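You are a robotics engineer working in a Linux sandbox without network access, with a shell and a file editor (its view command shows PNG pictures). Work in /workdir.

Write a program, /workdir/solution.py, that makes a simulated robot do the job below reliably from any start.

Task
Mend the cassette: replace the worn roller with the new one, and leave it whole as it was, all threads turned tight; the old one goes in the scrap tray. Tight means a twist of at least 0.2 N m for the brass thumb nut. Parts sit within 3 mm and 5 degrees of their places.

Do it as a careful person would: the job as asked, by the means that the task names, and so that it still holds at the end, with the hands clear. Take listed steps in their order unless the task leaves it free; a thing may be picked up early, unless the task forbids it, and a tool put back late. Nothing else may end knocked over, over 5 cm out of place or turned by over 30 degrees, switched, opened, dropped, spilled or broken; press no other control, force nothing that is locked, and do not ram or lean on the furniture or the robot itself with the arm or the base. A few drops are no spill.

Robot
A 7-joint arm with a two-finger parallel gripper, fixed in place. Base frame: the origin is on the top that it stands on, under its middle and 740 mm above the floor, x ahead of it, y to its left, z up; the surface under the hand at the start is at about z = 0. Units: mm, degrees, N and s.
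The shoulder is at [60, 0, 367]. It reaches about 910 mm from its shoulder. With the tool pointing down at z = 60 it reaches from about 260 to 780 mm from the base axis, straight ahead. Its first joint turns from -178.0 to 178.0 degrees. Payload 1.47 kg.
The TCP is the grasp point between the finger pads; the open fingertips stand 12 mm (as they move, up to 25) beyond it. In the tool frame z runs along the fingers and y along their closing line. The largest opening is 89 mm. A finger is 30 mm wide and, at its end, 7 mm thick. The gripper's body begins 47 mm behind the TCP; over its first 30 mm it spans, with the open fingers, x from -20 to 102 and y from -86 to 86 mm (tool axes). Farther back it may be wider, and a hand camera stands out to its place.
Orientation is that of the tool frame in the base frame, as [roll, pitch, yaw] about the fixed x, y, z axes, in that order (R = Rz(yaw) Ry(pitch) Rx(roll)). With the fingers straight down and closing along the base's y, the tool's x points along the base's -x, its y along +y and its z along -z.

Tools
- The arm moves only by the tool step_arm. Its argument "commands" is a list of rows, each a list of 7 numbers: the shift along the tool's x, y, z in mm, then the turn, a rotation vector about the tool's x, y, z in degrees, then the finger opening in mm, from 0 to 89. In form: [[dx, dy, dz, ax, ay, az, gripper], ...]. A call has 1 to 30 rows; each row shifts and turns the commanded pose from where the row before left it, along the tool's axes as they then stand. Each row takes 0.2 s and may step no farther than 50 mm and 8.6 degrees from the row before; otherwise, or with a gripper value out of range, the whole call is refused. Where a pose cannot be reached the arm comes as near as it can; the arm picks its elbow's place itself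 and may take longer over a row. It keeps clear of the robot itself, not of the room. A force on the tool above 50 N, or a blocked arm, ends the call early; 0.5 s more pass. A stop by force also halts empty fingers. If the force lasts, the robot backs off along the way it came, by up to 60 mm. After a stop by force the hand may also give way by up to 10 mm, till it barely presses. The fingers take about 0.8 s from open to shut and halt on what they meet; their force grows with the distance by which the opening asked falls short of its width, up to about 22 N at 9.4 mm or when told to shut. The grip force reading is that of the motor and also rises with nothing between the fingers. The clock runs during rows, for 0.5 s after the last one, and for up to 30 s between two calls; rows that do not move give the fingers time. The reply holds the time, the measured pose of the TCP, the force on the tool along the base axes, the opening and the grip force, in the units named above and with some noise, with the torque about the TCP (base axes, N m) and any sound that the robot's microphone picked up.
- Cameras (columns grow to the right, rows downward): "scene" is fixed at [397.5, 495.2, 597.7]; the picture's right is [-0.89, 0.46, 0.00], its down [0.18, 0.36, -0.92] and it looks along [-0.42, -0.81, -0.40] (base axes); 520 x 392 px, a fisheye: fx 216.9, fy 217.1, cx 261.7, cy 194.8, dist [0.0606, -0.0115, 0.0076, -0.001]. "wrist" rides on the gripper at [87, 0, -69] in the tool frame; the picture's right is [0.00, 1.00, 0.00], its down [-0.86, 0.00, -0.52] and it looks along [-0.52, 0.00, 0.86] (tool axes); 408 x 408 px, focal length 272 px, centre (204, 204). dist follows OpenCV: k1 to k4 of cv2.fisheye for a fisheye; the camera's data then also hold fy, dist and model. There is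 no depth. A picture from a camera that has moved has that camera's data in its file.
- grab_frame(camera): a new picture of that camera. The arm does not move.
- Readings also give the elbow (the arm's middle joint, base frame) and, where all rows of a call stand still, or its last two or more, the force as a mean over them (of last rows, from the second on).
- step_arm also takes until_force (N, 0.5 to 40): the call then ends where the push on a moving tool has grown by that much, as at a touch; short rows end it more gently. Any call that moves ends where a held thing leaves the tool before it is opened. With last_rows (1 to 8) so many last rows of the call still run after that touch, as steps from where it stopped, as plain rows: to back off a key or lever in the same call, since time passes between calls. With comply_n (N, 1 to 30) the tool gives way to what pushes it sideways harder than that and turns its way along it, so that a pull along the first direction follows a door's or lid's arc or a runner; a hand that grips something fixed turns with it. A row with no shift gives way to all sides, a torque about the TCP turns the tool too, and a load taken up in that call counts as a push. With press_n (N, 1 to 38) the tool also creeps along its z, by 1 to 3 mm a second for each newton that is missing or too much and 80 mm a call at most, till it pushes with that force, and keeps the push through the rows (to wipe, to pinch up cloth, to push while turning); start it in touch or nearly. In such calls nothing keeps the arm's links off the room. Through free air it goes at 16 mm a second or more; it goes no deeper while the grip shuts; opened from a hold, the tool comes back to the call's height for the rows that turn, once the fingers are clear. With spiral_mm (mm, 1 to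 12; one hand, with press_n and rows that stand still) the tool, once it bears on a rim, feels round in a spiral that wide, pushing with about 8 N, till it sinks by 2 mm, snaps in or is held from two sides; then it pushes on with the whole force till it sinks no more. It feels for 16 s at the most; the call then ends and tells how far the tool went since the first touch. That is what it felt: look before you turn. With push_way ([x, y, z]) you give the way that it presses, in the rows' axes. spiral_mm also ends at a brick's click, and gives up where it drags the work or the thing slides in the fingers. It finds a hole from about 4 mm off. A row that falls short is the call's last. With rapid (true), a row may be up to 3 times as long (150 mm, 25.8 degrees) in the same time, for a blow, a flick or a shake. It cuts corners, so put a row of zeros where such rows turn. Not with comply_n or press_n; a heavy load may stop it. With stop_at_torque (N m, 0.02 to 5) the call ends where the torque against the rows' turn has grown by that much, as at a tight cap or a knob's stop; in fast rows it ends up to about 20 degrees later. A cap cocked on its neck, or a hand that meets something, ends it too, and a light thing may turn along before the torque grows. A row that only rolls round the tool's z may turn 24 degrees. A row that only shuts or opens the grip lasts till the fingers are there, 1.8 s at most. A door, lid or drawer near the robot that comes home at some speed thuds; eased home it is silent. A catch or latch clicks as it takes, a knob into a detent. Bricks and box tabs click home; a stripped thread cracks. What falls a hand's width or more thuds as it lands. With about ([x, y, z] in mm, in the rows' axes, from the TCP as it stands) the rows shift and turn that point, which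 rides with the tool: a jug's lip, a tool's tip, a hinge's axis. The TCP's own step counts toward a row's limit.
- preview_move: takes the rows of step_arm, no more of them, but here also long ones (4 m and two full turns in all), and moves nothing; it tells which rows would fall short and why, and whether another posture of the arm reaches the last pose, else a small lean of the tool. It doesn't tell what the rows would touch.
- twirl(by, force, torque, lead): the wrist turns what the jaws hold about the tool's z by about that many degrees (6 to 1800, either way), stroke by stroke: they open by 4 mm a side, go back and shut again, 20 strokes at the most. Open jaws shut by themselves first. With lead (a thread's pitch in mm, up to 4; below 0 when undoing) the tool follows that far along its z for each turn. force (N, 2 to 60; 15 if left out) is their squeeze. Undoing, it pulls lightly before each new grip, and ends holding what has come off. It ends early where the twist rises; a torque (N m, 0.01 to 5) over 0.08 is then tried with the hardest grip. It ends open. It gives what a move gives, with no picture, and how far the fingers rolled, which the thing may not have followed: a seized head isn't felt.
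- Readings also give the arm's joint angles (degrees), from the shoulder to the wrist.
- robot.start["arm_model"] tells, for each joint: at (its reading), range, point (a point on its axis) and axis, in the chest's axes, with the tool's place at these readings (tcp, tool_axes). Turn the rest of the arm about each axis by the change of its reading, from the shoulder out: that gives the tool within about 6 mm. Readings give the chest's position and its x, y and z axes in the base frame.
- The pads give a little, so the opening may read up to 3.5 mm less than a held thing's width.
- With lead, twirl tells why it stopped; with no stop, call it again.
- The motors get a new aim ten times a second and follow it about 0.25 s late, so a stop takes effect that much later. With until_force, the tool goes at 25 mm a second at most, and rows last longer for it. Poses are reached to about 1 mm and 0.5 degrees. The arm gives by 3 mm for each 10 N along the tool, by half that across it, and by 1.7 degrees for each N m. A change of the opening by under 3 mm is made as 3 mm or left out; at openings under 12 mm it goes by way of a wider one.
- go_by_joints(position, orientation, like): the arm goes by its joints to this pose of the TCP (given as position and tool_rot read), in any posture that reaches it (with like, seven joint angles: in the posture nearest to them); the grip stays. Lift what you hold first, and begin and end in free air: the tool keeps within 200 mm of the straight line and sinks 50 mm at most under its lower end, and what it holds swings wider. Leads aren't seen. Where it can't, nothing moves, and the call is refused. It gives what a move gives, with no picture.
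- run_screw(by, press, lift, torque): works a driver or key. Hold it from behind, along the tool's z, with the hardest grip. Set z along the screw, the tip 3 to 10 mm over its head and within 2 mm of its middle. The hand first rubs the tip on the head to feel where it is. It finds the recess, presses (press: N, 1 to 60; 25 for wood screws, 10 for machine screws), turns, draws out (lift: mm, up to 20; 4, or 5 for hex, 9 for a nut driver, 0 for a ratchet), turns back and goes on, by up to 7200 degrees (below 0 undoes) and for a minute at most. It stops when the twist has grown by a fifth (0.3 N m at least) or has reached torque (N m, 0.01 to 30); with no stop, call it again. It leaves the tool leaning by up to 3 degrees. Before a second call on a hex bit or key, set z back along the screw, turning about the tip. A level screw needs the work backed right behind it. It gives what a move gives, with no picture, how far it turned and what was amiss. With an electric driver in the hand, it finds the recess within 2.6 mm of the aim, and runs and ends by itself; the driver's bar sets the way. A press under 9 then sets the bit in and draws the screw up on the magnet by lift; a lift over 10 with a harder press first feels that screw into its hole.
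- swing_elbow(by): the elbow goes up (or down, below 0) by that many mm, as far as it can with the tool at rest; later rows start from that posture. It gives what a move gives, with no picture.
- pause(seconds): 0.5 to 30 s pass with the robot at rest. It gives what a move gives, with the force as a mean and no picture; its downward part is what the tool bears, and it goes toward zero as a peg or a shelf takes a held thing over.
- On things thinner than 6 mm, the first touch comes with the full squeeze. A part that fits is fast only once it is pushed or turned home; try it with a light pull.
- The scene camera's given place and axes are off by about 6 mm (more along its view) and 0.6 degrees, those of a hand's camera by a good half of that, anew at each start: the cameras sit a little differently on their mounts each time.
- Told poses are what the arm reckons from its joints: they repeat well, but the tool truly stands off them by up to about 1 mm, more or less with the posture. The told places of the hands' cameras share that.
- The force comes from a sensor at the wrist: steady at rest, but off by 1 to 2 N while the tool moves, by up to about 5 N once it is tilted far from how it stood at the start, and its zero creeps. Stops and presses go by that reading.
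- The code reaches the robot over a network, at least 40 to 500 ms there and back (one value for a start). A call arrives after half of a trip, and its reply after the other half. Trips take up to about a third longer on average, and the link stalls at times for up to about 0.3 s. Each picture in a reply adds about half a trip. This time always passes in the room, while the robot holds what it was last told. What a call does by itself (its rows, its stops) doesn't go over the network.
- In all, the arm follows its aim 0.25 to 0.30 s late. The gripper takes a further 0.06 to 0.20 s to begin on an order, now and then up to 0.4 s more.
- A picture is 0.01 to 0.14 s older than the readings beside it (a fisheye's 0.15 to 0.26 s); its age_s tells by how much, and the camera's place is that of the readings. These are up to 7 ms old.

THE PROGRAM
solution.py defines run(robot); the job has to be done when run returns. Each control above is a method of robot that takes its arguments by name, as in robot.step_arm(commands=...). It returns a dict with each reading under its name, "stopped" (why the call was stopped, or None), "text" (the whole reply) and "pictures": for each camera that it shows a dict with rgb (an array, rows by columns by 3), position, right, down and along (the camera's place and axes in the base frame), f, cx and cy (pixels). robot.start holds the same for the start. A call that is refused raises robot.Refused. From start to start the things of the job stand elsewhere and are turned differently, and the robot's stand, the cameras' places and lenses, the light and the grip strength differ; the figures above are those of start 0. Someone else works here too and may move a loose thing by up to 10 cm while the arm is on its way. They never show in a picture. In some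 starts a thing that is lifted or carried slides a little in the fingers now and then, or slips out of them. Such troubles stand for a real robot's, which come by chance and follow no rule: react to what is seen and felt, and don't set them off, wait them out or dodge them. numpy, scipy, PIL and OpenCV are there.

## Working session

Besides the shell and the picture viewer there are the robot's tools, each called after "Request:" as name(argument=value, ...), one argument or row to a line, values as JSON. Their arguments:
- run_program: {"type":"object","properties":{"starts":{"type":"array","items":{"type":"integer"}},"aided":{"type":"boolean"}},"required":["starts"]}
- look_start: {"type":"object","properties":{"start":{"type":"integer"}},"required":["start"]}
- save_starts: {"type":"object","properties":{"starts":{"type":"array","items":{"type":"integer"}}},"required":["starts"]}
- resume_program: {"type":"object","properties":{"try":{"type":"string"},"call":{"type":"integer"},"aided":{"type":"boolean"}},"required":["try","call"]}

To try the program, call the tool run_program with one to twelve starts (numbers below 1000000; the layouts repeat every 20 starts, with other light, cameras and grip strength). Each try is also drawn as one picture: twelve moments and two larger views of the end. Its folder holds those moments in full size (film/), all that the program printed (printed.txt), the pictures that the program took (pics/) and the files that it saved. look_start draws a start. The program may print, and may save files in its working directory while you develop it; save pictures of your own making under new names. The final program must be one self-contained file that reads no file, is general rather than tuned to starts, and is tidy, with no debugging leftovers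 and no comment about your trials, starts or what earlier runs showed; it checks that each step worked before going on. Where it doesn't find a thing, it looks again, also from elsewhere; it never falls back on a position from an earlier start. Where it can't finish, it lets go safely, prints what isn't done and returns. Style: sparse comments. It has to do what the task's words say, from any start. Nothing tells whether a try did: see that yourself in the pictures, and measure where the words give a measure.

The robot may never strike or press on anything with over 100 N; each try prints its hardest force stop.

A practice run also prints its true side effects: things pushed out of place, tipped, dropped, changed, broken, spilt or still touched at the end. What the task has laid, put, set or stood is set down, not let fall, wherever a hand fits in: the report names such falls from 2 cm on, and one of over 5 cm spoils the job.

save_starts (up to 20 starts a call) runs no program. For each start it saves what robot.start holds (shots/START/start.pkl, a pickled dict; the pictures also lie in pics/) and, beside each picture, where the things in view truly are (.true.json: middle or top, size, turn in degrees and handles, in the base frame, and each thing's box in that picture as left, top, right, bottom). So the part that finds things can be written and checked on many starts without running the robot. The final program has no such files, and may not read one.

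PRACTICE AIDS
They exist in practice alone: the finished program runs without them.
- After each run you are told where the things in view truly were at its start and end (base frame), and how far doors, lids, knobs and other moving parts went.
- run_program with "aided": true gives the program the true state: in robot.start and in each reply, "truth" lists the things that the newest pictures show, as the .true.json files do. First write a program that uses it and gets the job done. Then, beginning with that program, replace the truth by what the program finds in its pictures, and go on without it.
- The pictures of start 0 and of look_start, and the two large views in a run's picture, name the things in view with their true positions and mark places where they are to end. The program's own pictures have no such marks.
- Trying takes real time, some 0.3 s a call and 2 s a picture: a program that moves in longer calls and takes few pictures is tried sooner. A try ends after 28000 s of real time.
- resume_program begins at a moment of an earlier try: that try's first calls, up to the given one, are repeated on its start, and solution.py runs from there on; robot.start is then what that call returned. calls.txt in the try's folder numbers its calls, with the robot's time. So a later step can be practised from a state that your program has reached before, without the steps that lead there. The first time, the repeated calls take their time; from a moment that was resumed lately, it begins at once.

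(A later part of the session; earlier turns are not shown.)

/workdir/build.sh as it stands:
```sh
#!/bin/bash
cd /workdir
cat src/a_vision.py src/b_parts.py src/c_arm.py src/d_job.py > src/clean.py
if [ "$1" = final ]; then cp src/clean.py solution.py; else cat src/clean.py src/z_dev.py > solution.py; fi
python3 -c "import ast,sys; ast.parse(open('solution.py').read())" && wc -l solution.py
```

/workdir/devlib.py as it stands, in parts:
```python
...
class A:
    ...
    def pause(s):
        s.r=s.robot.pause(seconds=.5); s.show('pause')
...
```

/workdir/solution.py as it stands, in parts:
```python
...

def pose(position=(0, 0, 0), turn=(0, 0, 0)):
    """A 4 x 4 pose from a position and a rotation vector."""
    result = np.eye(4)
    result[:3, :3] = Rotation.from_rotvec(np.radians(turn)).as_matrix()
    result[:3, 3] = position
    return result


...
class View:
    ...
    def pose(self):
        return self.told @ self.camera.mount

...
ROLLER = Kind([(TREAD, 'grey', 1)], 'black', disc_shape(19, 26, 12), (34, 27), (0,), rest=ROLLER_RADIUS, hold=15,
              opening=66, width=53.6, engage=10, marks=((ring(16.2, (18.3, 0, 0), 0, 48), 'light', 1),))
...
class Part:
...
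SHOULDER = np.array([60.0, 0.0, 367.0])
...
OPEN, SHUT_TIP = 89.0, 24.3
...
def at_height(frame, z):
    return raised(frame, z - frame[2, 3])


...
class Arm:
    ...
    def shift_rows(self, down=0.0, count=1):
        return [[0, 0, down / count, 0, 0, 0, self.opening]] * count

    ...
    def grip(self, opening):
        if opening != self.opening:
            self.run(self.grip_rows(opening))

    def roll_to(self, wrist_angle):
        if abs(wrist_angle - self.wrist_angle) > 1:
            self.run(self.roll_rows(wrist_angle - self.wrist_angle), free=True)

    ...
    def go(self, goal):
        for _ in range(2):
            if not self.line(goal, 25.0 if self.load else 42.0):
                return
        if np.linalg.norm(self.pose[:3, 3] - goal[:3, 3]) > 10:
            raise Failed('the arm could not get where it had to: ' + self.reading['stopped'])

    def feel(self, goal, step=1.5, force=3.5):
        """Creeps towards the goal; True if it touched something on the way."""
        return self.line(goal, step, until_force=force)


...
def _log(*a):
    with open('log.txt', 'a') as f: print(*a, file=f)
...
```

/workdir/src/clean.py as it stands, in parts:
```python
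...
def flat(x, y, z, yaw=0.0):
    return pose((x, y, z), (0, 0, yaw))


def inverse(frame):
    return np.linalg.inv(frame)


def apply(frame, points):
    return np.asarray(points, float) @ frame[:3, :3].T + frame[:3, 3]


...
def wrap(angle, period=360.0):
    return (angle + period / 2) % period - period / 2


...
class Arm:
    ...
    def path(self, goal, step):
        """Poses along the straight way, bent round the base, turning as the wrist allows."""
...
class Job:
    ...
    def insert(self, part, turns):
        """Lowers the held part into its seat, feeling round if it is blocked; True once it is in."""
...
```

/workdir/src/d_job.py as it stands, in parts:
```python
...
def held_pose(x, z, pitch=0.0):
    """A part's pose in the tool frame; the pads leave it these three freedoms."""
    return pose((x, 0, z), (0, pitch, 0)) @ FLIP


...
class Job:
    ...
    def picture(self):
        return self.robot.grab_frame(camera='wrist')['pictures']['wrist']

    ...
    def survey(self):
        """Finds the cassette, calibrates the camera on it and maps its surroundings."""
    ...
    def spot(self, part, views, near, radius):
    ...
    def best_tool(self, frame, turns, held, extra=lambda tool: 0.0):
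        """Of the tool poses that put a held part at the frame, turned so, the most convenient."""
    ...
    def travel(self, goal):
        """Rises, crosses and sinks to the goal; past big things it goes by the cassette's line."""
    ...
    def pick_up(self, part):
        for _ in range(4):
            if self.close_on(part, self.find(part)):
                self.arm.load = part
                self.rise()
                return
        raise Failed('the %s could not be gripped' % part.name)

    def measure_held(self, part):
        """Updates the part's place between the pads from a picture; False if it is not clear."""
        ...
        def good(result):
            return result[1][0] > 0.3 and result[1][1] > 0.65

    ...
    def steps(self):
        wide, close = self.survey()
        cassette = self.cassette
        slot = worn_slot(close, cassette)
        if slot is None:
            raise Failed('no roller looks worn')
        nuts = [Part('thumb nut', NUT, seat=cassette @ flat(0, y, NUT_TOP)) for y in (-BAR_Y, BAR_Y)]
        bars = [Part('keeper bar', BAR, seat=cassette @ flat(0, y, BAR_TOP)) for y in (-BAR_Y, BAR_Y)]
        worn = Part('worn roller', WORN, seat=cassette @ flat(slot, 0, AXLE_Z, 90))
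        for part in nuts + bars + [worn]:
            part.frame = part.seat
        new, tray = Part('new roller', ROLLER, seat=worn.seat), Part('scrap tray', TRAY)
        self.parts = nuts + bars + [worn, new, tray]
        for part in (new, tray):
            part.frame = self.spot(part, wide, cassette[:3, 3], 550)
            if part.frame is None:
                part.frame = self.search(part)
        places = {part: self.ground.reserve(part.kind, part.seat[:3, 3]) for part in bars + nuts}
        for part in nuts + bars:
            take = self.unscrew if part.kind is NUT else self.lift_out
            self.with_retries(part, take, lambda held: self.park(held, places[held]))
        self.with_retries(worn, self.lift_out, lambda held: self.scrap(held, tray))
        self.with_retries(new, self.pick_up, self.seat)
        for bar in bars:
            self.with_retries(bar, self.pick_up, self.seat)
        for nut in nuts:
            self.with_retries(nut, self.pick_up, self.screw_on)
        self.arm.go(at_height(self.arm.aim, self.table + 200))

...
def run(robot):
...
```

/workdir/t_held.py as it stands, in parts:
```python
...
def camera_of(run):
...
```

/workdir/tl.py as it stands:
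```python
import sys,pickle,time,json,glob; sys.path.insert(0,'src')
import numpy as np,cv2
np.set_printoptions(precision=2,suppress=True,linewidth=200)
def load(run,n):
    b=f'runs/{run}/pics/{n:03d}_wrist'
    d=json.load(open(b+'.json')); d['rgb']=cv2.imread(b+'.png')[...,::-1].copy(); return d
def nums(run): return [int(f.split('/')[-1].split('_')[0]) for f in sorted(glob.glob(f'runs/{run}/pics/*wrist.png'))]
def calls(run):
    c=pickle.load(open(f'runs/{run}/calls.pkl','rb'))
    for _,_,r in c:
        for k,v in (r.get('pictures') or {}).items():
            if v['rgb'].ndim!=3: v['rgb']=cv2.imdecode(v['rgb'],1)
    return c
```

```bash
cd /workdir && python3 - <<'E'
import json,glob,numpy as np,sys
sys.path.insert(0,'src')
from clean import *
np.set_printoptions(precision=0,suppress=True,linewidth=200)
names=set()
for s in range(20):
    T={}
    for f in glob.glob(f'shots/{s}/pics/*.true.json')+glob.glob(f'shots/{s+100}/pics/*.true.json'):
        d=json.load(open(f)); d=d if isinstance(d,list) else d['things']
        for t in d:
            T.setdefault(t['name'],{})[tuple(t.get('centre',t.get('top')))]=t
    names|=set(T)
    bars=list(T.get('keeper bar',{}).values())
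    if len(bars)<2: print(s,'?',list(T)); continue
    c=np.mean([b['centre'] for b in bars],0); F=flat(c[0],c[1],0,bars[0]['yaw']); I=inverse(F)
    out=[f'{s:2d} c{c[:2]} y{bars[0]["yaw"]:.0f} base{apply(I,(60,0,0))[:2]}']
    for n,ts in T.items():
        for p,t in list(ts.items()):
            q=apply(I,p)
            if n in('keeper bar','brass thumb nut') or (n=='roller' and p[2]==44) or n.startswith('cass'): continue
            out.append(f'{n[:8]}{q[:2]}'+(f'y{wrap(t["yaw"]-bars[0]["yaw"],180):.0f}' if n=='roller' else ''))
            break
    print(' '.join(out))
print(names)
E
python3 t_map.py | cut -c1-20 >/dev/null
```

```text
 0 c[510. 113.] y-135 base[ 398. -238.] roller[219. 201.]y-86 worn rol[60. -0.] scrap tr[-299.  -20.]
 1 c[280. 440.] y-90 base[ 440. -220.] roller[287.  58.]y45 worn rol[60. -0.] scrap tr[-300.  -20.] roller s[290. -40.] leaflet[-18. 249.]
 2 c[438. 184.] y-135 base[ 397. -138.] roller[199. 168.]y-8 worn rol[60. -0.] scrap tr[-300.  -21.] leaflet[-42. 260.] roller s[290. -40.]
 3 c[510. 113.] y-135 base[ 398. -238.] roller[295.  44.]y-51 worn rol[60. -0.] scrap tr[-299.  -20.] leaflet[ 77. 238.] roller s[290. -40.]
 4 c[330. 390.] y-90 base[ 390. -270.] roller[190. 101.]y-18 worn rol[60. -0.] scrap tr[-300.  -20.] roller s[290. -40.]
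 5 c[280. 340.] y-90 base[ 340. -220.] roller[-16. 100.]y83 worn rol[60.  0.] scrap tr[-300.  -20.] leaflet[-24. 300.] roller s[290. -40.]
 6 c[360. 330.] y0 base[-300. -330.] roller[186. 114.]y46 worn rol[60.  0.] scrap tr[-300.  -20.] leaflet[-120.  225.] roller s[290. -40.]
 7 c[280. 340.] y-90 base[ 340. -220.] roller[-136. -153.]y-68 worn rol[60.  0.] scrap tr[-300.  -20.] leaflet[-42. 283.]
 8 c[280. 340.] y-90 base[ 340. -220.] roller[307. 147.]y88 worn rol[60.  0.] scrap tr[-300.  -20.] leaflet[-80. 218.] roller s[290. -40.]
 9 c[390. 170.] y-180 base[330. 170.] roller[ 200. -288.]y-69 worn rol[60. -0.] scrap tr[-300.  -20.] leaflet[-130.  251.]
10 c[360. 330.] y0 base[-300. -330.] roller[298. 103.]y-85 worn rol[60.  0.] scrap tr[-300.  -20.] leaflet[ 45. 244.]
11 c[410. 330.] y0 base[-350. -330.] roller[ 329. -222.]y-36 worn rol[60.  0.] scrap tr[-300.  -20.] leaflet[ 41. 238.]
12 c[330. 190.] y-90 base[ 190. -270.] roller[397. -50.]y-39 worn rol[60.  0.] scrap tr[-300.  -20.] leaflet[  4. 251.]
13 c[410. 330.] y0 base[-350. -330.] roller[ 100. -184.]y35 worn rol[60.  0.] scrap tr[-300.  -20.] leaflet[ 69. 253.] roller s[290. -40.]
14 c[410. 280.] y0 base[-350. -280.] roller[108. 101.]y33 worn rol[60.  0.] scrap tr[-300.  -20.] leaflet[ 33. 294.] roller s[290. -40.]
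15 c[460. 280.] y0 base[-400. -280.] roller[256.  85.]y7 worn rol[60.  0.] scrap tr[-300.  -20.]
16 c[490.  70.] y-180 base[430.  70.] roller[167. -96.]y-23 worn rol[60.  0.] scrap tr[-300.  -20.] roller s[290. -40.] leaflet[-127.  193.]
17 c[488. -22.] y-45 base[-318. -287.] roller[292.  58.]y-7 worn rol[60. -0.] scrap tr[-300.  -19.] leaflet[ 30. 263.] roller s[290. -40.]
18 c[360. 280.] y0 base[-300. -280.] roller[ 356. -167.]y22 worn rol[60.  0.] scrap tr[-300.  -20.] leaflet[-119.  213.]
19 c[ 230. -410.] y-90 base[-410. -170.] roller[  84. -219.]y-55 worn rol[60. -0.] scrap tr[-300.  -20.] leaflet[-87. 269.]
{'brass thumb nut', 'keeper bar', 'scrap tray', 'worn roller', 'roller stand', 'leaflet', 'roller'}
```

View /workdir/tmp/m.png

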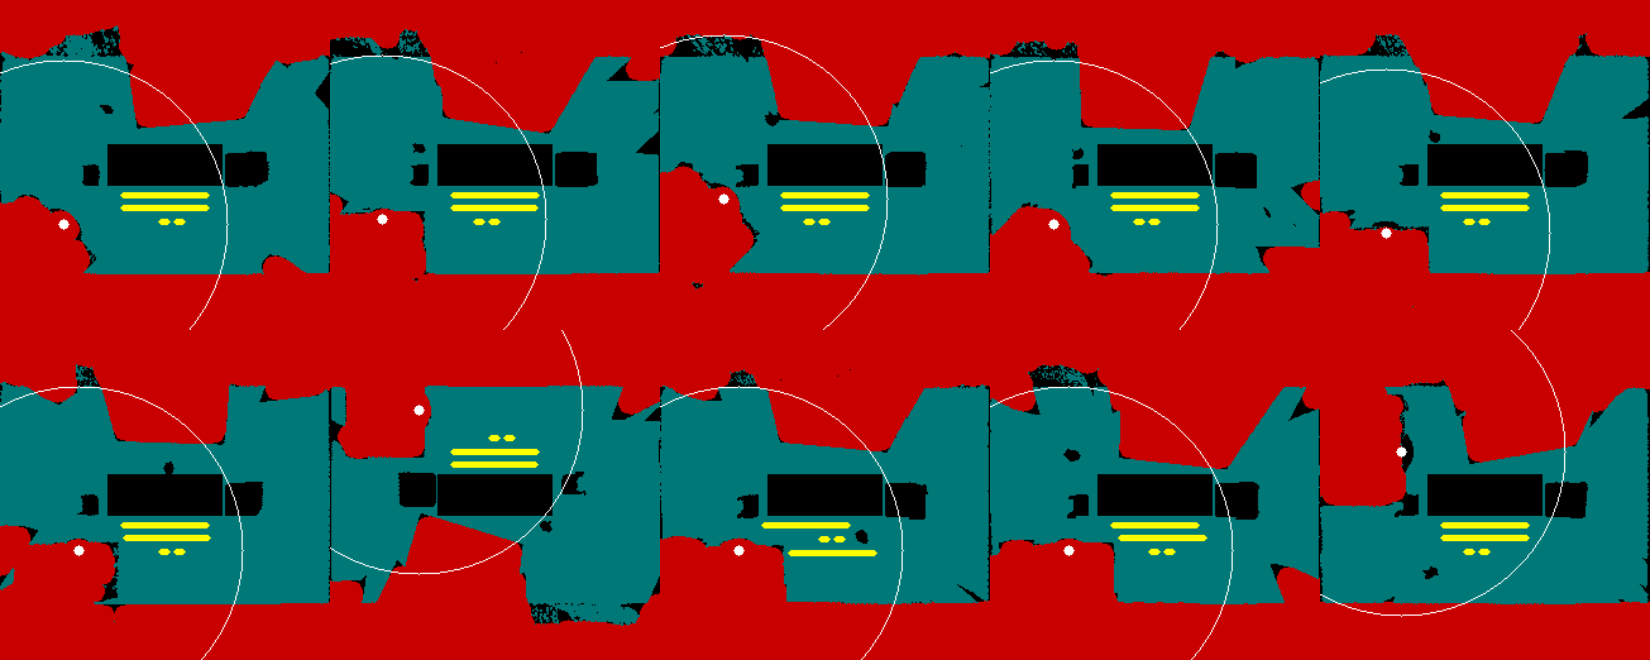

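```bash
cd /workdir && python3 - <<'E'
from t_held import *
c,log,cam,cas=camera_of('014_start10')
pics=[(i,r['pictures']['wrist']) for i,(n,_,r) in enumerate(c) if n=='grab_frame']
sel=[p for i,p in pics[8:14]]
ims=[cv2.resize((255*(p['rgb'][...,::-1]/255)**.7).astype(np.uint8),None,fx=1.5,fy=1.5,interpolation=cv2.INTER_CUBIC) for p in sel]
cv2.imwrite('tmp/m.png',np.vstack([np.hstack(ims[:3]),np.hstack(ims[3:])]))
E
```

```text
(no output)
```

View /workdir/tmp/m.png

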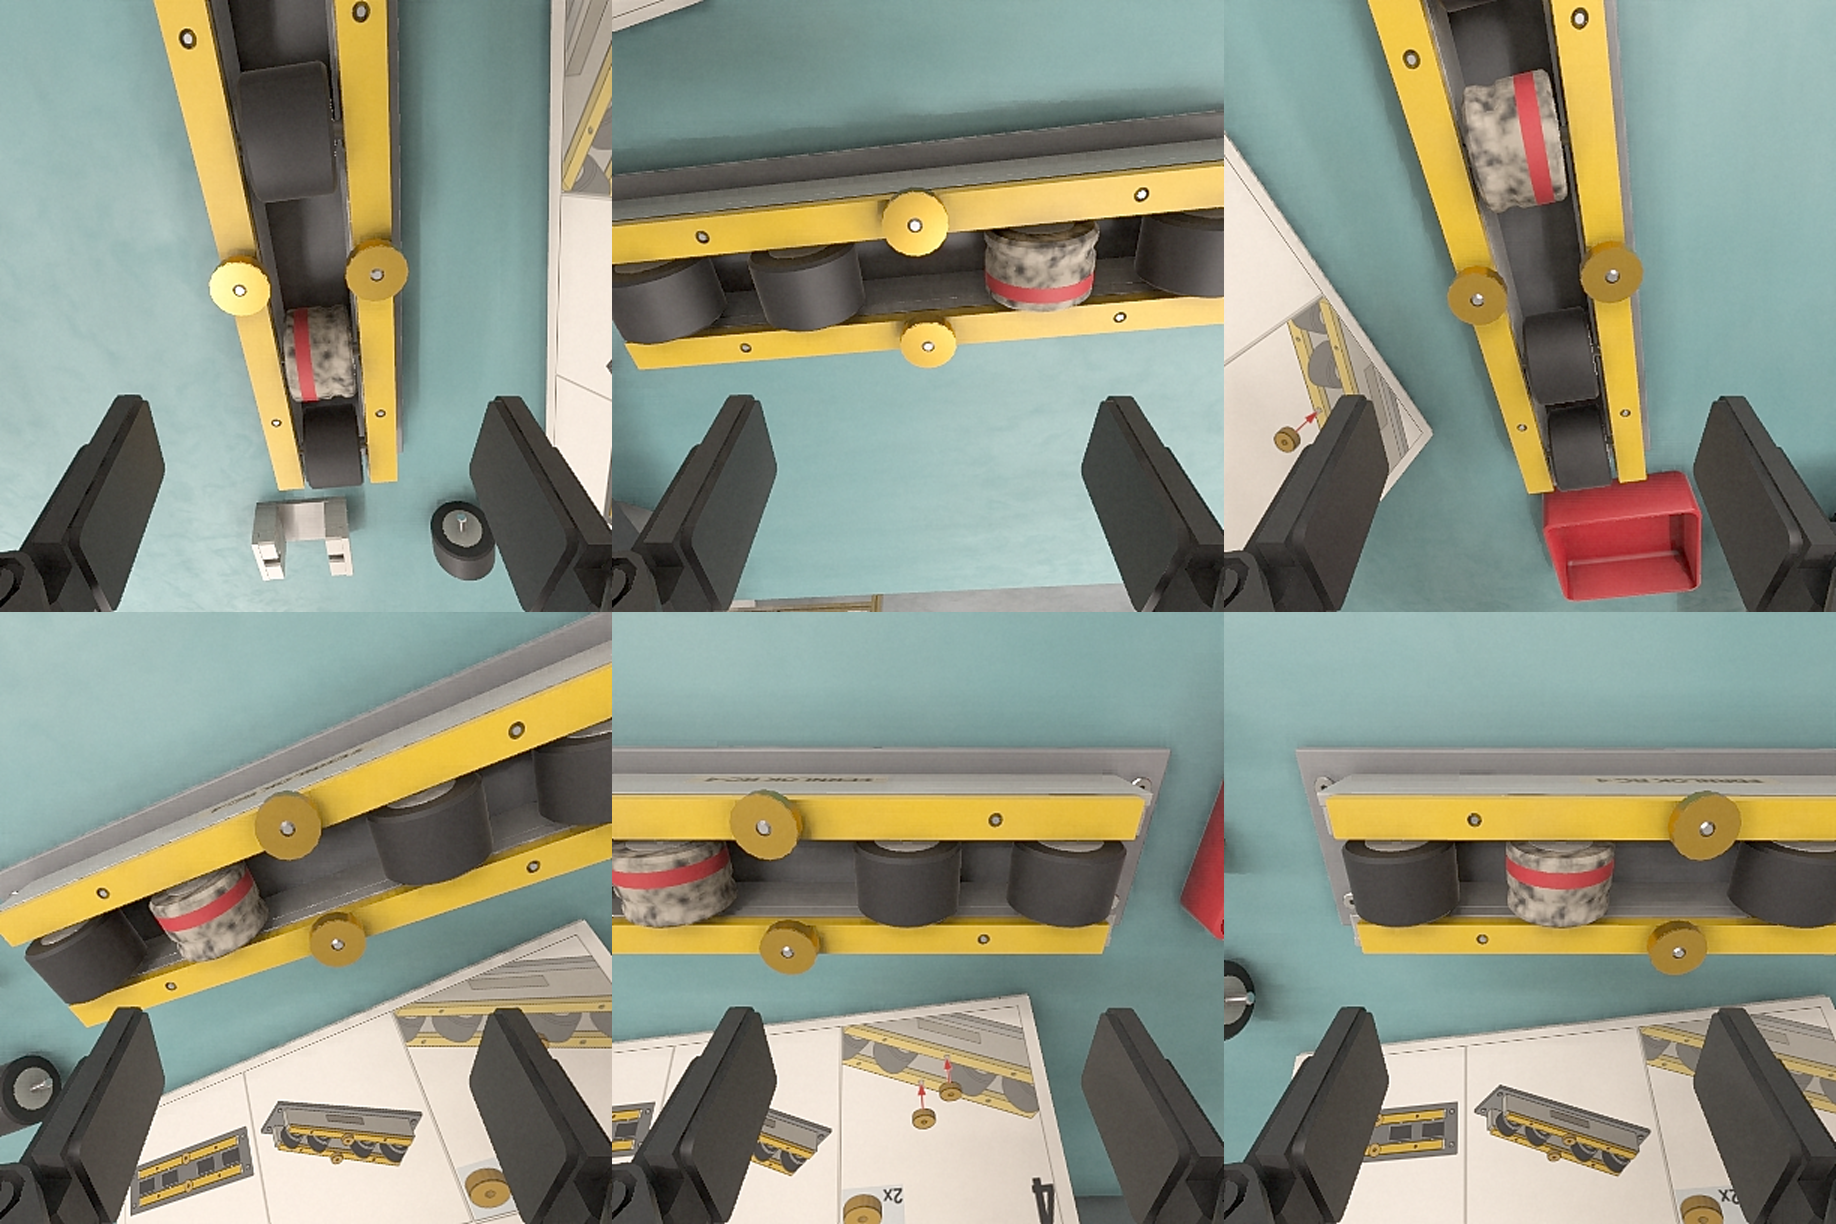

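```bash
cd /workdir
python3 - <<'E'
import re
p='/workdir/src/d_job.py'; s=open(p).read()
s=s.replace("return result[1][0] > 0.3 and result[1][1] > 0.65","return result[1].max() > 0.8 and (kind.colour in ('black', 'thing') or result[1].min() > 0.35)")
open(p,'w').write(s)
E
cat > src/x_exp1.py <<'E'

def _truth(job, name):
    job.picture()
    return [(t['centre'], t['yaw'], t['tilt']) for t in job.robot.truth if t['name'] == name and t['centre'][2] != 44]
def _steps(self):
    arm = self.arm
    wide, close = self.survey()
    cassette = self.cassette
    side = np.sign(apply(inverse(cassette), SHOULDER)[1])
    # channel depth
    for opening, u in ((0, 0), (30, 0), (38, 0), (44, 0)):
        arm.grip(opening)
        tool = self.best_tool(cassette @ flat(u, 0, 130), (90, -90), held_pose(0, 0))
        self.travel(tool)
        t = arm.feel(at_height(tool, 10), 2.5, 4)
        _log('CHANNEL', opening, t, arm.pose[2, 3] - self.table, arm.force)
        arm.go(tool)
    arm.grip(OPEN)
    arm.go(at_height(arm.aim, 200))
    for k in range(3):
        arm.roll_to(140); arm.roll_to(-140)
    for by in (300, 300, -100, 30, 300):
        before = arm.reading
        try:
            r = self.robot.swing_elbow(by=by); arm.reading = r
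            _log('SWING', by, before['elbow'], r['elbow'], before['position'], r['position'], r['time'] - before['time'], r['text'][:300].replace('\n', ' | '))
        except self.robot.Refused as e:
            _log('SWING refused', by, e)
        arm.run(arm.shift_rows(0, 2)); _log('after', arm.pose[:3, 3], arm.aim[:3, 3])
    new = Part('new roller', ROLLER); self.parts = [new]
    new.frame = self.spot(new, wide, cassette[:3, 3], 550)
    for bottom, step, turn in ((56, 0.2, 0), (56, 10, 0), (56, 25, 0), (15, 8, 90), (56, 8, 90), (78, 12, 90), (56, 25, 90)):
        self.pick_up(new)
        self.measure_held(new)
        start = cassette @ flat(0, side * 330, 27 + bottom, 90 + turn)
        self.travel(self.best_tool(start, (0, 180), held_pose(*self.held)))
        way = inverse(arm.aim)[:3, :3] @ (-side * cassette[:3, 1]) * step
        arm.load = None
        arm.run([[*way, 0, 0, 0, 0]] * 2 + [[*way, 0, 0, 0, 66]] * 3)
        self.robot.pause(seconds=4)
        arm.opening = 66
        arm.go(at_height(arm.aim, 300))
        t = _truth(self, 'roller')
        _log('DROP', bottom, step * 5, turn, 'from', start[:3, 3], t, [apply(inverse(cassette), x[0]) * (1, side, 1) for x in t])
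        new.frame = flat(*t[0][0], t[0][1] + 90) if t else new.frame
Job.steps = _steps
E
./build.sh && cat src/x_exp1.py >> solution.py
```

```text
1089 solution.py
```

Request:
run_program(
  starts=[4,15],
  aided=true,
)

```text
start 4: the program ran to its end; ended at 256 s after 164 calls; force stops 0; side effects: none; picture: runs/015_start4/film.png
truly, at the start (base frame, mm): roller middle [330.0, 530.0, 44.0], turned -90.0 degrees; roller middle [330.0, 450.0, 44.0], turned -90.0 degrees; roller middle [431.0, 200.0, 27.0], turned 72.0 degrees; roller middle [330.0, 250.0, 44.0], turned -90.0 degrees; keeper bar middle [298.0, 390.0, 54.0], turned -90.0 degrees; keeper bar middle [362.0, 390.0, 54.0], turned -90.0 degrees; brass thumb nut middle [298.0, 390.0, 64.0], turned -90.0 degrees; brass thumb nut middle [362.0, 390.0, 64.0], turned -90.0 degrees; worn roller middle [330.0, 330.0, 44.0], turned -90.0 degrees; scrap tray top [310.0, 690.0, 4.0], turned -90.0 degrees
truly, at the end (base frame, mm): roller middle [330.0, 530.0, 44.0], turned -90.0 degrees; roller middle [330.0, 451.0, 44.0], turned -90.0 degrees; roller middle [29.0, 429.0, 30.0], turned -86.0 degrees; roller middle [330.0, 250.0, 44.0], turned -90.0 degrees; keeper bar middle [298.0, 390.0, 54.0], turned -90.0 degrees; keeper bar middle [362.0, 390.0, 54.0], turned -90.0 degrees; brass thumb nut middle [298.0, 390.0, 64.0], turned -90.0 degrees; brass thumb nut middle [362.0, 390.0, 64.0], turned -90.0 degrees; worn roller middle [329.0, 330.0, 44.0], turned -90.0 degrees; scrap tray top [310.0, 690.0, 4.0], turned -90.0 degrees
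Not done: the new roller was not found

start 15: the program ran to its end; ended at 194 s after 116 calls; force stops 0; side effects: none; picture: runs/015_start15/film.png
truly, at the start (base frame, mm): roller middle [320.0, 280.0, 44.0], turned 0.0 degrees; roller middle [400.0, 280.0, 44.0], turned 0.0 degrees; roller middle [716.0, 365.0, 27.0], turned 7.0 degrees; roller middle [600.0, 280.0, 44.0], turned 0.0 degrees; keeper bar middle [460.0, 248.0, 54.0], turned 0.0 degrees; keeper bar middle [460.0, 312.0, 54.0], turned 0.0 degrees; brass thumb nut middle [460.0, 248.0, 64.0], turned 0.0 degrees; brass thumb nut middle [460.0, 312.0, 64.0], turned 0.0 degrees; worn roller middle [520.0, 280.0, 44.0], turned 0.0 degrees; scrap tray top [160.0, 260.0, 4.0], turned 0.0 degrees; scrap tray middle [160.0, 260.0, 20.0], turned 0.0 degrees
truly, at the end (base frame, mm): roller middle [320.0, 280.0, 44.0], turned 0.0 degrees; roller middle [400.0, 280.0, 44.0], turned 0.0 degrees; roller middle [465.0, -118.0, 30.0], turned 64.0 degrees; roller middle [600.0, 280.0, 44.0], turned 0.0 degrees; keeper bar middle [460.0, 248.0, 54.0], turned 0.0 degrees; keeper bar middle [460.0, 312.0, 54.0], turned 0.0 degrees; brass thumb nut middle [460.0, 248.0, 64.0], turned 0.0 degrees; brass thumb nut middle [460.0, 312.0, 64.0], turned 0.0 degrees; worn roller middle [520.0, 280.0, 44.0], turned 0.0 degrees; scrap tray top [160.0, 260.0, 4.0], turned 0.0 degrees; roller stand middle [750.0, 240.0, 20.0], turned 0.0 degrees
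Not done: the new roller was not found
```

```bash
cd /workdir && grep -hE '^(CHANNEL|SWING|after|DROP)' runs/015_start{4,15}/log.txt | cut -c1-420; grep -h "PIC picture<_truth" runs/015_start{4,15}/log.txt | cut -c1-200
```

```text
CHANNEL 0 True 31.999370338800084 [0.1 0.1 0.6]
CHANNEL 30 True 34.599370338800085 [ 0.3 -0.3  0.3]
CHANNEL 38 True 38.099370338800085 [0.1 0.1 0.6]
CHANNEL 44 True 41.599370338800085 [-0.1  0.1  0.4]
SWING 300 [135.1, 79.9, 644.2] [135.1, 79.9, 644.2] [329.6, 390.6, 200.0] [329.8, 390.9, 200.1] 1.0 time: 116.3 | position: [329.8, 390.9, 200.1] | tool_rot: [-179.9, -0.1, -166.8] | wrist_force: [0.0, 0.0, 0.0] | moment: [-0.02, -0.01, 0.0] | width: 88.5 | grip_force: 0.0 | joint angles: [38.9, 11.8, 16.8, 125.6, -5.0, 43.4, -134.2] | elbow: [135.1, 79.9, 644.2] | out of reach, approached as far as the arm can: ro
after [329.7 390.9 200.1] [329.56 390.43 200.05]
SWING 300 [135.1, 79.9, 644.2] [135.1, 79.9, 644.2] [329.7, 390.9, 200.1] [329.7, 390.9, 200.1] 0.9000000000000057 time: 118.2 | position: [329.7, 390.9, 200.1] | tool_rot: [-179.9, -0.1, -166.8] | wrist_force: [0.1, -0.1, -0.1] | moment: [0.01, 0.01, -0.01] | width: 88.5 | grip_force: 0.0 | joint angles: [38.9, 11.8, 16.8, 125.6, -5.0, 43.4, -134.2] | elbow: [135.1, 79.9, 644.2] | out of reach, approached as far as 
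after [329.7 390.9 200.1] [329.56 390.43 200.05]
SWING -100 [135.1, 79.9, 644.2] [296.0, -19.9, 547.0] [329.7, 390.9, 200.1] [330.4, 390.5, 200.2] 2.0 time: 121.2 | position: [330.4, 390.5, 200.2] | tool_rot: [-180.0, 0.0, -166.9] | wrist_force: [-0.1, -0.1, 0.1] | moment: [0.01, 0.0, 0.0] | width: 88.5 | grip_force: 0.0 | joint angles: [-17.4, 50.9, 83.4, 121.3, -57.5, 66.2, -98.6] | elbow: [296.0, -19.9, 547.0] | chest position: [0.0, 0.2, 366.9] | chest axes: [[
after [329.9 390.4 199.8] [329.56 390.43 200.05]
SWING 30 [296.1, -19.0, 547.8] [273.1, -7.0, 575.0] [329.9, 390.4, 199.8] [329.9, 390.3, 199.8] 1.0 time: 123.2 | position: [329.9, 390.3, 199.8] | tool_rot: [-179.9, 0.0, -166.8] | wrist_force: [-0.1, 0.1, 0.1] | moment: [-0.01, -0.01, 0.0] | width: 88.5 | grip_force: 0.0 | joint angles: [-15.9, 42.8, 79.0, 122.1, -50.3, 60.1, -102.8] | elbow: [273.1, -7.0, 575.0] | chest position: [0.0, 0.2, 366.9] | chest axes: [[
after [329.6 390.6 199.6] [329.56 390.43 200.05]
SWING 300 [273.1, -7.0, 575.0] [147.9, 71.1, 642.1] [329.6, 390.6, 199.6] [329.5, 390.5, 199.8] 1.7000000000000028 time: 125.9 | position: [329.5, 390.5, 199.8] | tool_rot: [-179.9, -0.1, -166.9] | wrist_force: [0.4, -0.2, -0.7] | moment: [0.01, 0.04, 0.0] | width: 88.5 | grip_force: 0.0 | joint angles: [25.3, 13.0, 30.7, 125.6, -9.5, 43.7, -130.8] | elbow: [147.9, 71.1, 642.1] | out of reach, approached as far as th
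after [329.7 390.5 200.2] [329.56 390.43 200.05]
DROP 56 1.0 0 from [ -0.58 388.76  83.6 ] [([1.0, 390.0, 27.0], -87.0, 76)] [array([  1.23, 328.41,  26.4 ])]
DROP 56 50 0 from [ -0.58 388.76  83.6 ] [([121.0, 385.0, 27.0], -91.0, 102)] [array([ -4.28, 208.43,  26.4 ])]
DROP 56 125 0 from [ -0.58 388.76  83.6 ] [([157.0, 383.0, 27.0], -91.0, 86)] [array([ -6.43, 172.44,  26.4 ])]
DROP 15 40 90 from [ -0.58 388.76  42.6 ] [([29.0, 429.0, 30.0], -86.0, 116)] [array([ 40.11, 300.25,  29.4 ])]
CHANNEL 0 True 32.59813963637767 [-0.6 -0.3  1.4]
CHANNEL 30 True 35.09813963637767 [-0.1 -0.2  0.3]
CHANNEL 38 True 38.59813963637767 [-0.4  0.1  0.7]
CHANNEL 44 True 43.19813963637767 [-0.8  0.1  1.1]
SWING 300 [157.1, 68.2, 639.9] [157.1, 68.2, 639.9] [460.7, 279.9, 200.4] [460.6, 280.0, 200.3] 1.0 time: 118.3 | position: [460.6, 280.0, 200.3] | tool_rot: [179.9, 0.1, 166.0] | wrist_force: [-0.2, -0.1, 0.1] | moment: [0.02, -0.03, 0.0] | width: 88.7 | grip_force: 0.1 | joint angles: [35.0, 13.4, 0.0, 122.7, -0.1, 43.7, -131.0] | elbow: [157.1, 68.2, 639.9] | out of reach, approached as far as the arm can: row 1
after [460.6 280.  200.3] [460.8  279.83 200.29]
SWING 300 [157.1, 68.2, 639.9] [157.1, 68.2, 639.9] [460.6, 280.0, 200.3] [460.6, 280.0, 200.3] 1.0 time: 120.4 | position: [460.6, 280.0, 200.3] | tool_rot: [179.9, 0.1, 166.0] | wrist_force: [-0.3, -0.1, 0.1] | moment: [0.02, -0.05, 0.0] | width: 88.7 | grip_force: 0.1 | joint angles: [35.0, 13.4, 0.0, 122.7, -0.1, 43.7, -131.0] | elbow: [157.1, 68.2, 639.9] | out of reach, approached as far as the arm can: row 1
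after [460.6 280.  200.3] [460.8  279.83 200.29]
SWING -100 [157.1, 68.2, 639.9] [48.9, 242.9, 538.9] [460.6, 280.0, 200.3] [461.4, 280.1, 200.9] 2.200000000000003 time: 123.7 | position: [461.4, 280.1, 200.9] | tool_rot: [-180.0, 0.0, 166.1] | wrist_force: [-0.2, 0.1, 0.1] | moment: [-0.01, -0.03, 0.01] | width: 88.7 | grip_force: 0.0 | joint angles: [104.9, 52.6, -82.3, 117.9, 58.3, 67.8, -170.0] | elbow: [48.9, 242.9, 538.9] | chest position: [-0.0, 0.0, 366.9] 
after [461.2 279.6 200.4] [460.8  279.83 200.29]
SWING 30 [50.1, 242.1, 540.0] [62.0, 219.1, 569.1] [461.2, 279.6, 200.4] [460.9, 279.8, 200.2] 1.1000000000000085 time: 125.9 | position: [460.9, 279.8, 200.2] | tool_rot: [180.0, -0.2, 166.0] | wrist_force: [-0.2, 0.0, 0.0] | moment: [0.01, -0.03, 0.0] | width: 88.7 | grip_force: 0.0 | joint angles: [103.1, 44.3, -77.2, 118.7, 50.9, 61.5, -165.9] | elbow: [62.0, 219.1, 569.1] | chest position: [-0.0, 0.0, 366.9] | c
after [461.  279.9 200.3] [460.8  279.83 200.29]
SWING 300 [62.0, 219.0, 568.1] [133.0, 104.0, 636.1] [461.0, 279.9, 200.3] [461.0, 279.6, 200.6] 1.6999999999999886 time: 128.7 | position: [461.0, 279.6, 200.6] | tool_rot: [180.0, -0.1, 166.0] | wrist_force: [0.0, -0.2, 0.1] | moment: [0.03, -0.01, -0.01] | width: 88.7 | grip_force: 0.1 | joint angles: [68.6, 16.4, -34.9, 122.1, 13.2, 45.2, -140.6] | elbow: [133.0, 104.0, 636.1] | out of reach, approached as far as
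after [460.8 279.5 200.2] [460.8  279.83 200.29]
DROP 56 1.0 0 from [461.07 -50.45  83.4 ] [([465.0, -118.0, 30.0], 64.0, 75)] [array([  3.87, 397.56,  29.6 ])]
92 PIC picture<_truth<_steps [('roller', [1.0, 390.0, 27.0], -87.0, 76), ('keeper', [298.0, 390.0, 54.0], -90.0, 0), ('keeper', [362.0, 390.0, 54.0], -90.0, 0), ('brass ', [298.0, 390.0, 64.0], -90.0,
107 PIC picture<_truth<_steps [('roller', [121.0, 385.0, 27.0], -91.0, 102), ('keeper', [298.0, 390.0, 54.0], -90.0, 0), ('keeper', [362.0, 390.0, 54.0], -90.0, 0), ('brass ', [298.0, 390.0, 64.0], -9
124 PIC picture<_truth<_steps [('roller', [157.0, 383.0, 27.0], -91.0, 86), ('keeper', [298.0, 390.0, 54.0], -90.0, 0), ('keeper', [362.0, 390.0, 54.0], -90.0, 0), ('brass ', [298.0, 390.0, 64.0], -90
141 PIC picture<_truth<_steps [('roller', [29.0, 429.0, 30.0], -86.0, 116), ('keeper', [298.0, 390.0, 54.0], -90.0, 0), ('keeper', [362.0, 390.0, 54.0], -90.0, 0), ('brass ', [298.0, 390.0, 64.0], -90
93 PIC picture<_truth<_steps [('roller', [465.0, -118.0, 30.0], 64.0, 75), ('keeper', [460.0, 248.0, 54.0], 0.0, 0), ('keeper', [460.0, 312.0, 54.0], 0.0, 0), ('brass ', [460.0, 248.0, 64.0], 0.0, 0),
```

```bash
cd /workdir
for s in 0 19; do grep -E 'screw_on' runs/014_start$s/log.txt | grep -v PIC | awk '/tighten/ && /^[0-9]/ {for(i=1;i<=NF;i++) if($i=="M") printf "%s ", $(i+1); next} {print}' | cut -c1-250 | grep -vE 'roll_to|centre_on|grip<' | cut -c1-230| sed -e 's/j \[.*\]//' ; done | head -70
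```

```text
246 t476 go<travel<insert<screw_on 11 [531.4, 89.8, 121.8] [179.9, -0.1, 14.9] F [-0.1, 0.2, -1.2] M -0.02 w 27.2 21.8  
248 t477 go<insert<screw_on 1 [531.4, 90.3, 101.7] [179.9, 0.0, 14.9] F [-0.4, 0.5, -1.5] M -0.02 w 27.2 21.5  
249 t480 feel<insert<screw_on 11 [531.9, 90.5, 91.9] [179.9, 0.0, 14.9] F [-0.3, 0.7, -0.9] M 0.0 w 27.2 21.6  stopped in row 10: the force on the tool changed by as much as was asked; the commanded pos
253 t490 screw_on 26 [531.7, 90.4, 91.5] [179.9, 0.0, -128.1] F [-0.3, 1.1, -0.7] M 0.01 w 26.8 22.1  
257 t502 screw_on 26 [531.7, 90.5, 89.9] [180.0, 0.0, -148.0] F [-0.6, 1.1, -1.1] M 0.01 w 26.8 22.3  
261 t514 screw_on 26 [531.9, 90.1, 89.9] [-180.0, 0.2, -150.5] F [-0.5, 0.8, -0.8] M 0.02 w 27.6 22.2  
265 t526 screw_on 26 [531.8, 90.5, 88.5] [179.9, 0.2, -151.8] F [-0.7, 1.2, -0.5] M -0.02 w 26.8 21.5  
269 t538 screw_on 26 [532.4, 90.7, 87.7] [179.9, -0.1, -152.3] F [-1.3, 2.1, -0.8] M 0.02 w 27.6 21.7  
273 t550 screw_on 26 [532.6, 90.7, 87.2] [179.8, 0.1, -151.9] F [0.7, 4.0, -1.1] M 0.02 w 27.2 21.9  
277 t563 screw_on 26 [532.2, 90.4, 86.3] [179.8, 0.1, -152.7] F [0.1, 3.3, -0.5] M 0.01 w 26.8 21.7  
281 t572 screw_on 26 [532.4, 90.1, 85.9] [-179.7, 0.1, -7.6] F [1.8, -0.2, -0.6] M -0.04 w 27.2 21.7  stopped in row 16: the torque grew by the amount asked; the commanded pose is now the measured one
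-0.01 0.0 0.0 -0.03 0.01 -0.01 0.01 0.12 0.13 0.13 0.2 0.25 0.26 0.29 -0.02 298 t586 go<rise<screw_on 1 [530.4, 90.5, 122.8] [180.0, 0.0, -31.1] F [-0.4, 0.9, -0.8] M 0.0 w 38.0 0.1  
  ## screw_on (thumb nut) -> None held (-0.01,14.80,-0.00) cpu 0.2
322 t619 go<travel<insert<screw_on 9 [487.2, 134.9, 121.7] [-179.9, 0.1, 44.8] F [-0.5, 0.6, -0.8] M -0.01 w 27.6 21.6  
324 t620 go<insert<screw_on 1 [488.0, 135.9, 100.9] [-180.0, 0.1, 44.7] F [-0.7, 0.7, -1.2] M -0.01 w 27.6 21.6  
325 t623 feel<insert<screw_on 11 [487.4, 136.4, 91.6] [-180.0, 0.1, 44.8] F [-0.9, 0.6, -0.2] M 0.0 w 27.6 21.9  stopped in row 9: the force on the tool changed by as much as was asked; the commande
329 t635 screw_on 26 [486.9, 135.9, 91.3] [179.9, 0.0, -133.6] F [0.2, 3.4, -0.5] M 0.01 w 26.8 21.7  
333 t648 screw_on 26 [487.1, 135.8, 90.5] [-179.9, 0.1, -156.3] F [-1.0, 0.8, -0.3] M -0.02 w 26.8 21.9  
337 t660 screw_on 26 [486.4, 135.6, 90.1] [-179.9, 0.1, -159.4] F [-1.8, 0.6, 2.3] M 0.02 w 27.6 22.0  
341 t672 screw_on 26 [486.9, 135.8, 88.9] [180.0, -0.1, -159.8] F [-0.9, 0.5, -0.4] M 0.01 w 26.4 21.5  
345 t684 screw_on 26 [486.5, 135.7, 87.4] [179.9, 0.0, -161.1] F [-1.2, 0.4, -0.9] M -0.01 w 27.6 21.8  
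349 t698 screw_on 26 [486.9, 135.8, 87.0] [179.9, -0.2, -161.1] F [-1.2, 0.7, -0.4] M 0.01 w 26.8 21.7  
353 t710 screw_on 26 [487.2, 135.8, 86.0] [179.9, -0.1, -161.2] F [-0.9, 2.0, -0.5] M -0.01 w 27.2 21.5  
357 t719 screw_on 26 [486.8, 135.5, 85.8] [-179.9, 0.2, -27.6] F [-0.1, 0.9, -0.9] M -0.14 w 26.8 21.9  stopped in row 16: the torque grew by the amount asked; the commanded pose is now the measured
-0.01 0.07 0.21 0.19 0.24 0.26 0.32 -0.01 367 t728 go<rise<screw_on 1 [485.7, 135.1, 122.6] [-179.8, 0.1, -37.4] F [-0.6, 0.7, -0.8] M -0.01 w 38.0 0.0  
  ## screw_on (thumb nut) -> None held (-1.13,14.70,0.00) cpu 0.1
225 t491 go<travel<insert<screw_on 11 [261.7, -410.2, 122.7] [180.0, -0.2, -30.1] F [0.2, -0.5, -0.1] M 0.0 w 26.8 28.5  
227 t492 go<insert<screw_on 1 [261.1, -409.1, 100.2] [-179.9, -0.2, -30.1] F [0.3, -0.3, -0.2] M 0.0 w 26.8 28.0  
228 t495 feel<insert<screw_on 11 [261.2, -409.7, 90.9] [-179.9, -0.2, -30.1] F [0.5, -0.4, 0.6] M 0.01 w 26.8 27.7  stopped in row 10: the force on the tool changed by as much as was asked; the c
232 t508 screw_on 26 [261.3, -410.3, 91.2] [-179.9, 0.0, -158.4] F [1.2, -0.5, 0.9] M -0.02 w 27.5 27.8  
236 t520 screw_on 26 [261.1, -410.3, 90.1] [-179.8, -0.1, -159.9] F [-0.8, -2.6, 0.6] M 0.01 w 26.8 27.5  
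240 t533 screw_on 26 [261.5, -410.1, 89.3] [180.0, -0.1, -159.4] F [0.5, -0.8, 0.5] M -0.01 w 27.5 27.6  
244 t545 screw_on 26 [261.3, -410.1, 88.1] [-179.9, 0.0, -159.2] F [-1.0, -2.6, 0.4] M 0.01 w 26.8 28.0  
248 t557 screw_on 26 [261.5, -410.0, 87.7] [-179.8, -0.1, -159.0] F [0.4, -0.9, 0.8] M 0.02 w 27.2 28.1  
252 t569 screw_on 26 [261.4, -409.9, 86.6] [-179.8, -0.1, -158.6] F [0.5, -0.1, 0.4] M -0.01 w 27.2 28.0  
256 t581 screw_on 26 [261.9, -410.2, 85.8] [-179.9, 0.0, -159.2] F [-0.3, -0.2, 1.0] M 0.0 w 27.2 28.3  
260 t591 screw_on 26 [261.6, -410.0, 85.6] [-180.0, -0.1, -16.1] F [-1.2, 0.9, 1.1] M -0.02 w 27.2 27.8  stopped in row 16: the torque grew by the amount asked; the commanded pose is now the measu
0.0 0.0 -0.01 0.05 0.03 0.1 0.07 0.1 0.15 0.23 0.26 0.3 0.0 275 t608 go<rise<screw_on 1 [261.7, -410.1, 122.5] [180.0, -0.2, -36.0] F [0.0, -0.7, 0.1] M -0.01 w 38.0 0.0  
  ## screw_on (thumb nut) -> None held (-0.33,14.50,-0.10) cpu 0.2
286 t628 go<travel<insert<screw_on 9 [197.7, -410.1, 122.7] [-180.0, 0.3, -29.8] F [0.5, -0.5, -0.1] M 0.0 w 27.5 27.5  
288 t629 go<insert<screw_on 1 [197.3, -410.9, 102.6] [179.9, 0.3, -29.8] F [0.2, -0.5, -0.1] M 0.0 w 27.5 27.4  
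289 t631 feel<insert<screw_on 11 [197.5, -410.5, 97.7] [-180.0, 0.3, -29.8] F [0.5, -0.5, -0.1] M 0.0 w 27.5 28.0  stopped in row 7: the force on the tool changed by as much as was asked; the comma
290 t632 go<insert<screw_on 1 [197.5, -410.2, 102.8] [179.9, 0.2, -29.8] F [0.5, -0.4, -0.1] M 0.0 w 27.5 28.2  
291 t633 go<insert<screw_on 1 [198.3, -410.9, 102.5] [-180.0, 0.3, -29.8] F [0.6, -0.2, -0.1] M 0.01 w 27.5 28.4  
292 t635 feel<insert<screw_on 11 [198.3, -410.7, 98.5] [-180.0, 0.2, -29.8] F [0.2, -0.3, 0.6] M 0.0 w 27.5 27.9  stopped in row 6: the force on the tool changed by as much as was asked; the comman
293 t636 go<insert<screw_on 1 [198.9, -411.2, 102.5] [-180.0, 0.3, -29.8] F [0.5, -0.4, -0.2] M -0.01 w 27.5 28.3  
294 t637 go<insert<screw_on 1 [196.3, -409.7, 102.3] [-180.0, 0.2, -29.8] F [0.6, -0.6, 0.0] M -0.01 w 27.5 27.8  
295 t640 feel<insert<screw_on 11 [197.0, -409.6, 92.5] [-180.0, 0.2, -29.8] F [2.3, -0.2, -0.4] M 0.0 w 27.5 27.6  stopped in row 10: the force on the tool changed by as much as was asked; the comm
299 t651 screw_on 26 [198.2, -410.1, 90.6] [179.9, 0.3, -165.0] F [3.8, 0.3, 0.2] M 0.03 w 27.2 27.7  
303 t663 screw_on 26 [197.9, -410.1, 90.9] [180.0, -0.1, -165.5] F [0.0, 0.4, 3.2] M 0.02 w 27.2 28.3  
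307 t677 screw_on 26 [197.4, -410.1, 89.2] [-179.9, -0.1, -164.2] F [0.6, -0.3, 0.3] M -0.01 w 26.8 28.0  
311 t690 screw_on 26 [197.6, -410.1, 88.2] [179.9, -0.2, -164.7] F [0.0, -0.1, 0.4] M -0.02 w 27.5 28.2  
315 t703 screw_on 26 [197.6, -410.1, 88.2] [-180.0, 0.0, -164.9] F [0.9, 0.5, 3.9] M 0.03 w 26.8 28.0  
319 t716 screw_on 26 [197.7, -410.0, 87.4] [179.9, 0.1, -164.6] F [0.2, -1.1, 0.4] M -0.03 w 27.2 27.5  
323 t728 screw_on 26 [197.7, -410.1, 86.1] [180.0, 0.2, -164.5] F [1.0, -0.2, 0.4] M -0.02 w 27.2 28.1  
327 t738 screw_on 26 [197.7, -409.8, 85.6] [180.0, -0.2, -19.4] F [0.3, 0.2, 1.1] M -0.19 w 26.8 27.7  stopped in row 15: the torque grew by the amount asked; the commanded pose is now the measured
-0.01 0.01 0.23 0.26 0.32 0.0 335 t747 go<rise<screw_on 1 [197.4, -410.0, 122.9] [179.8, 0.0, -25.0] F [0.5, -0.7, 0.6] M -0.01 w 38.0 0.0  
  ## screw_on (thumb nut) -> None held (-0.52,16.10,0.20) cpu 0.2
```

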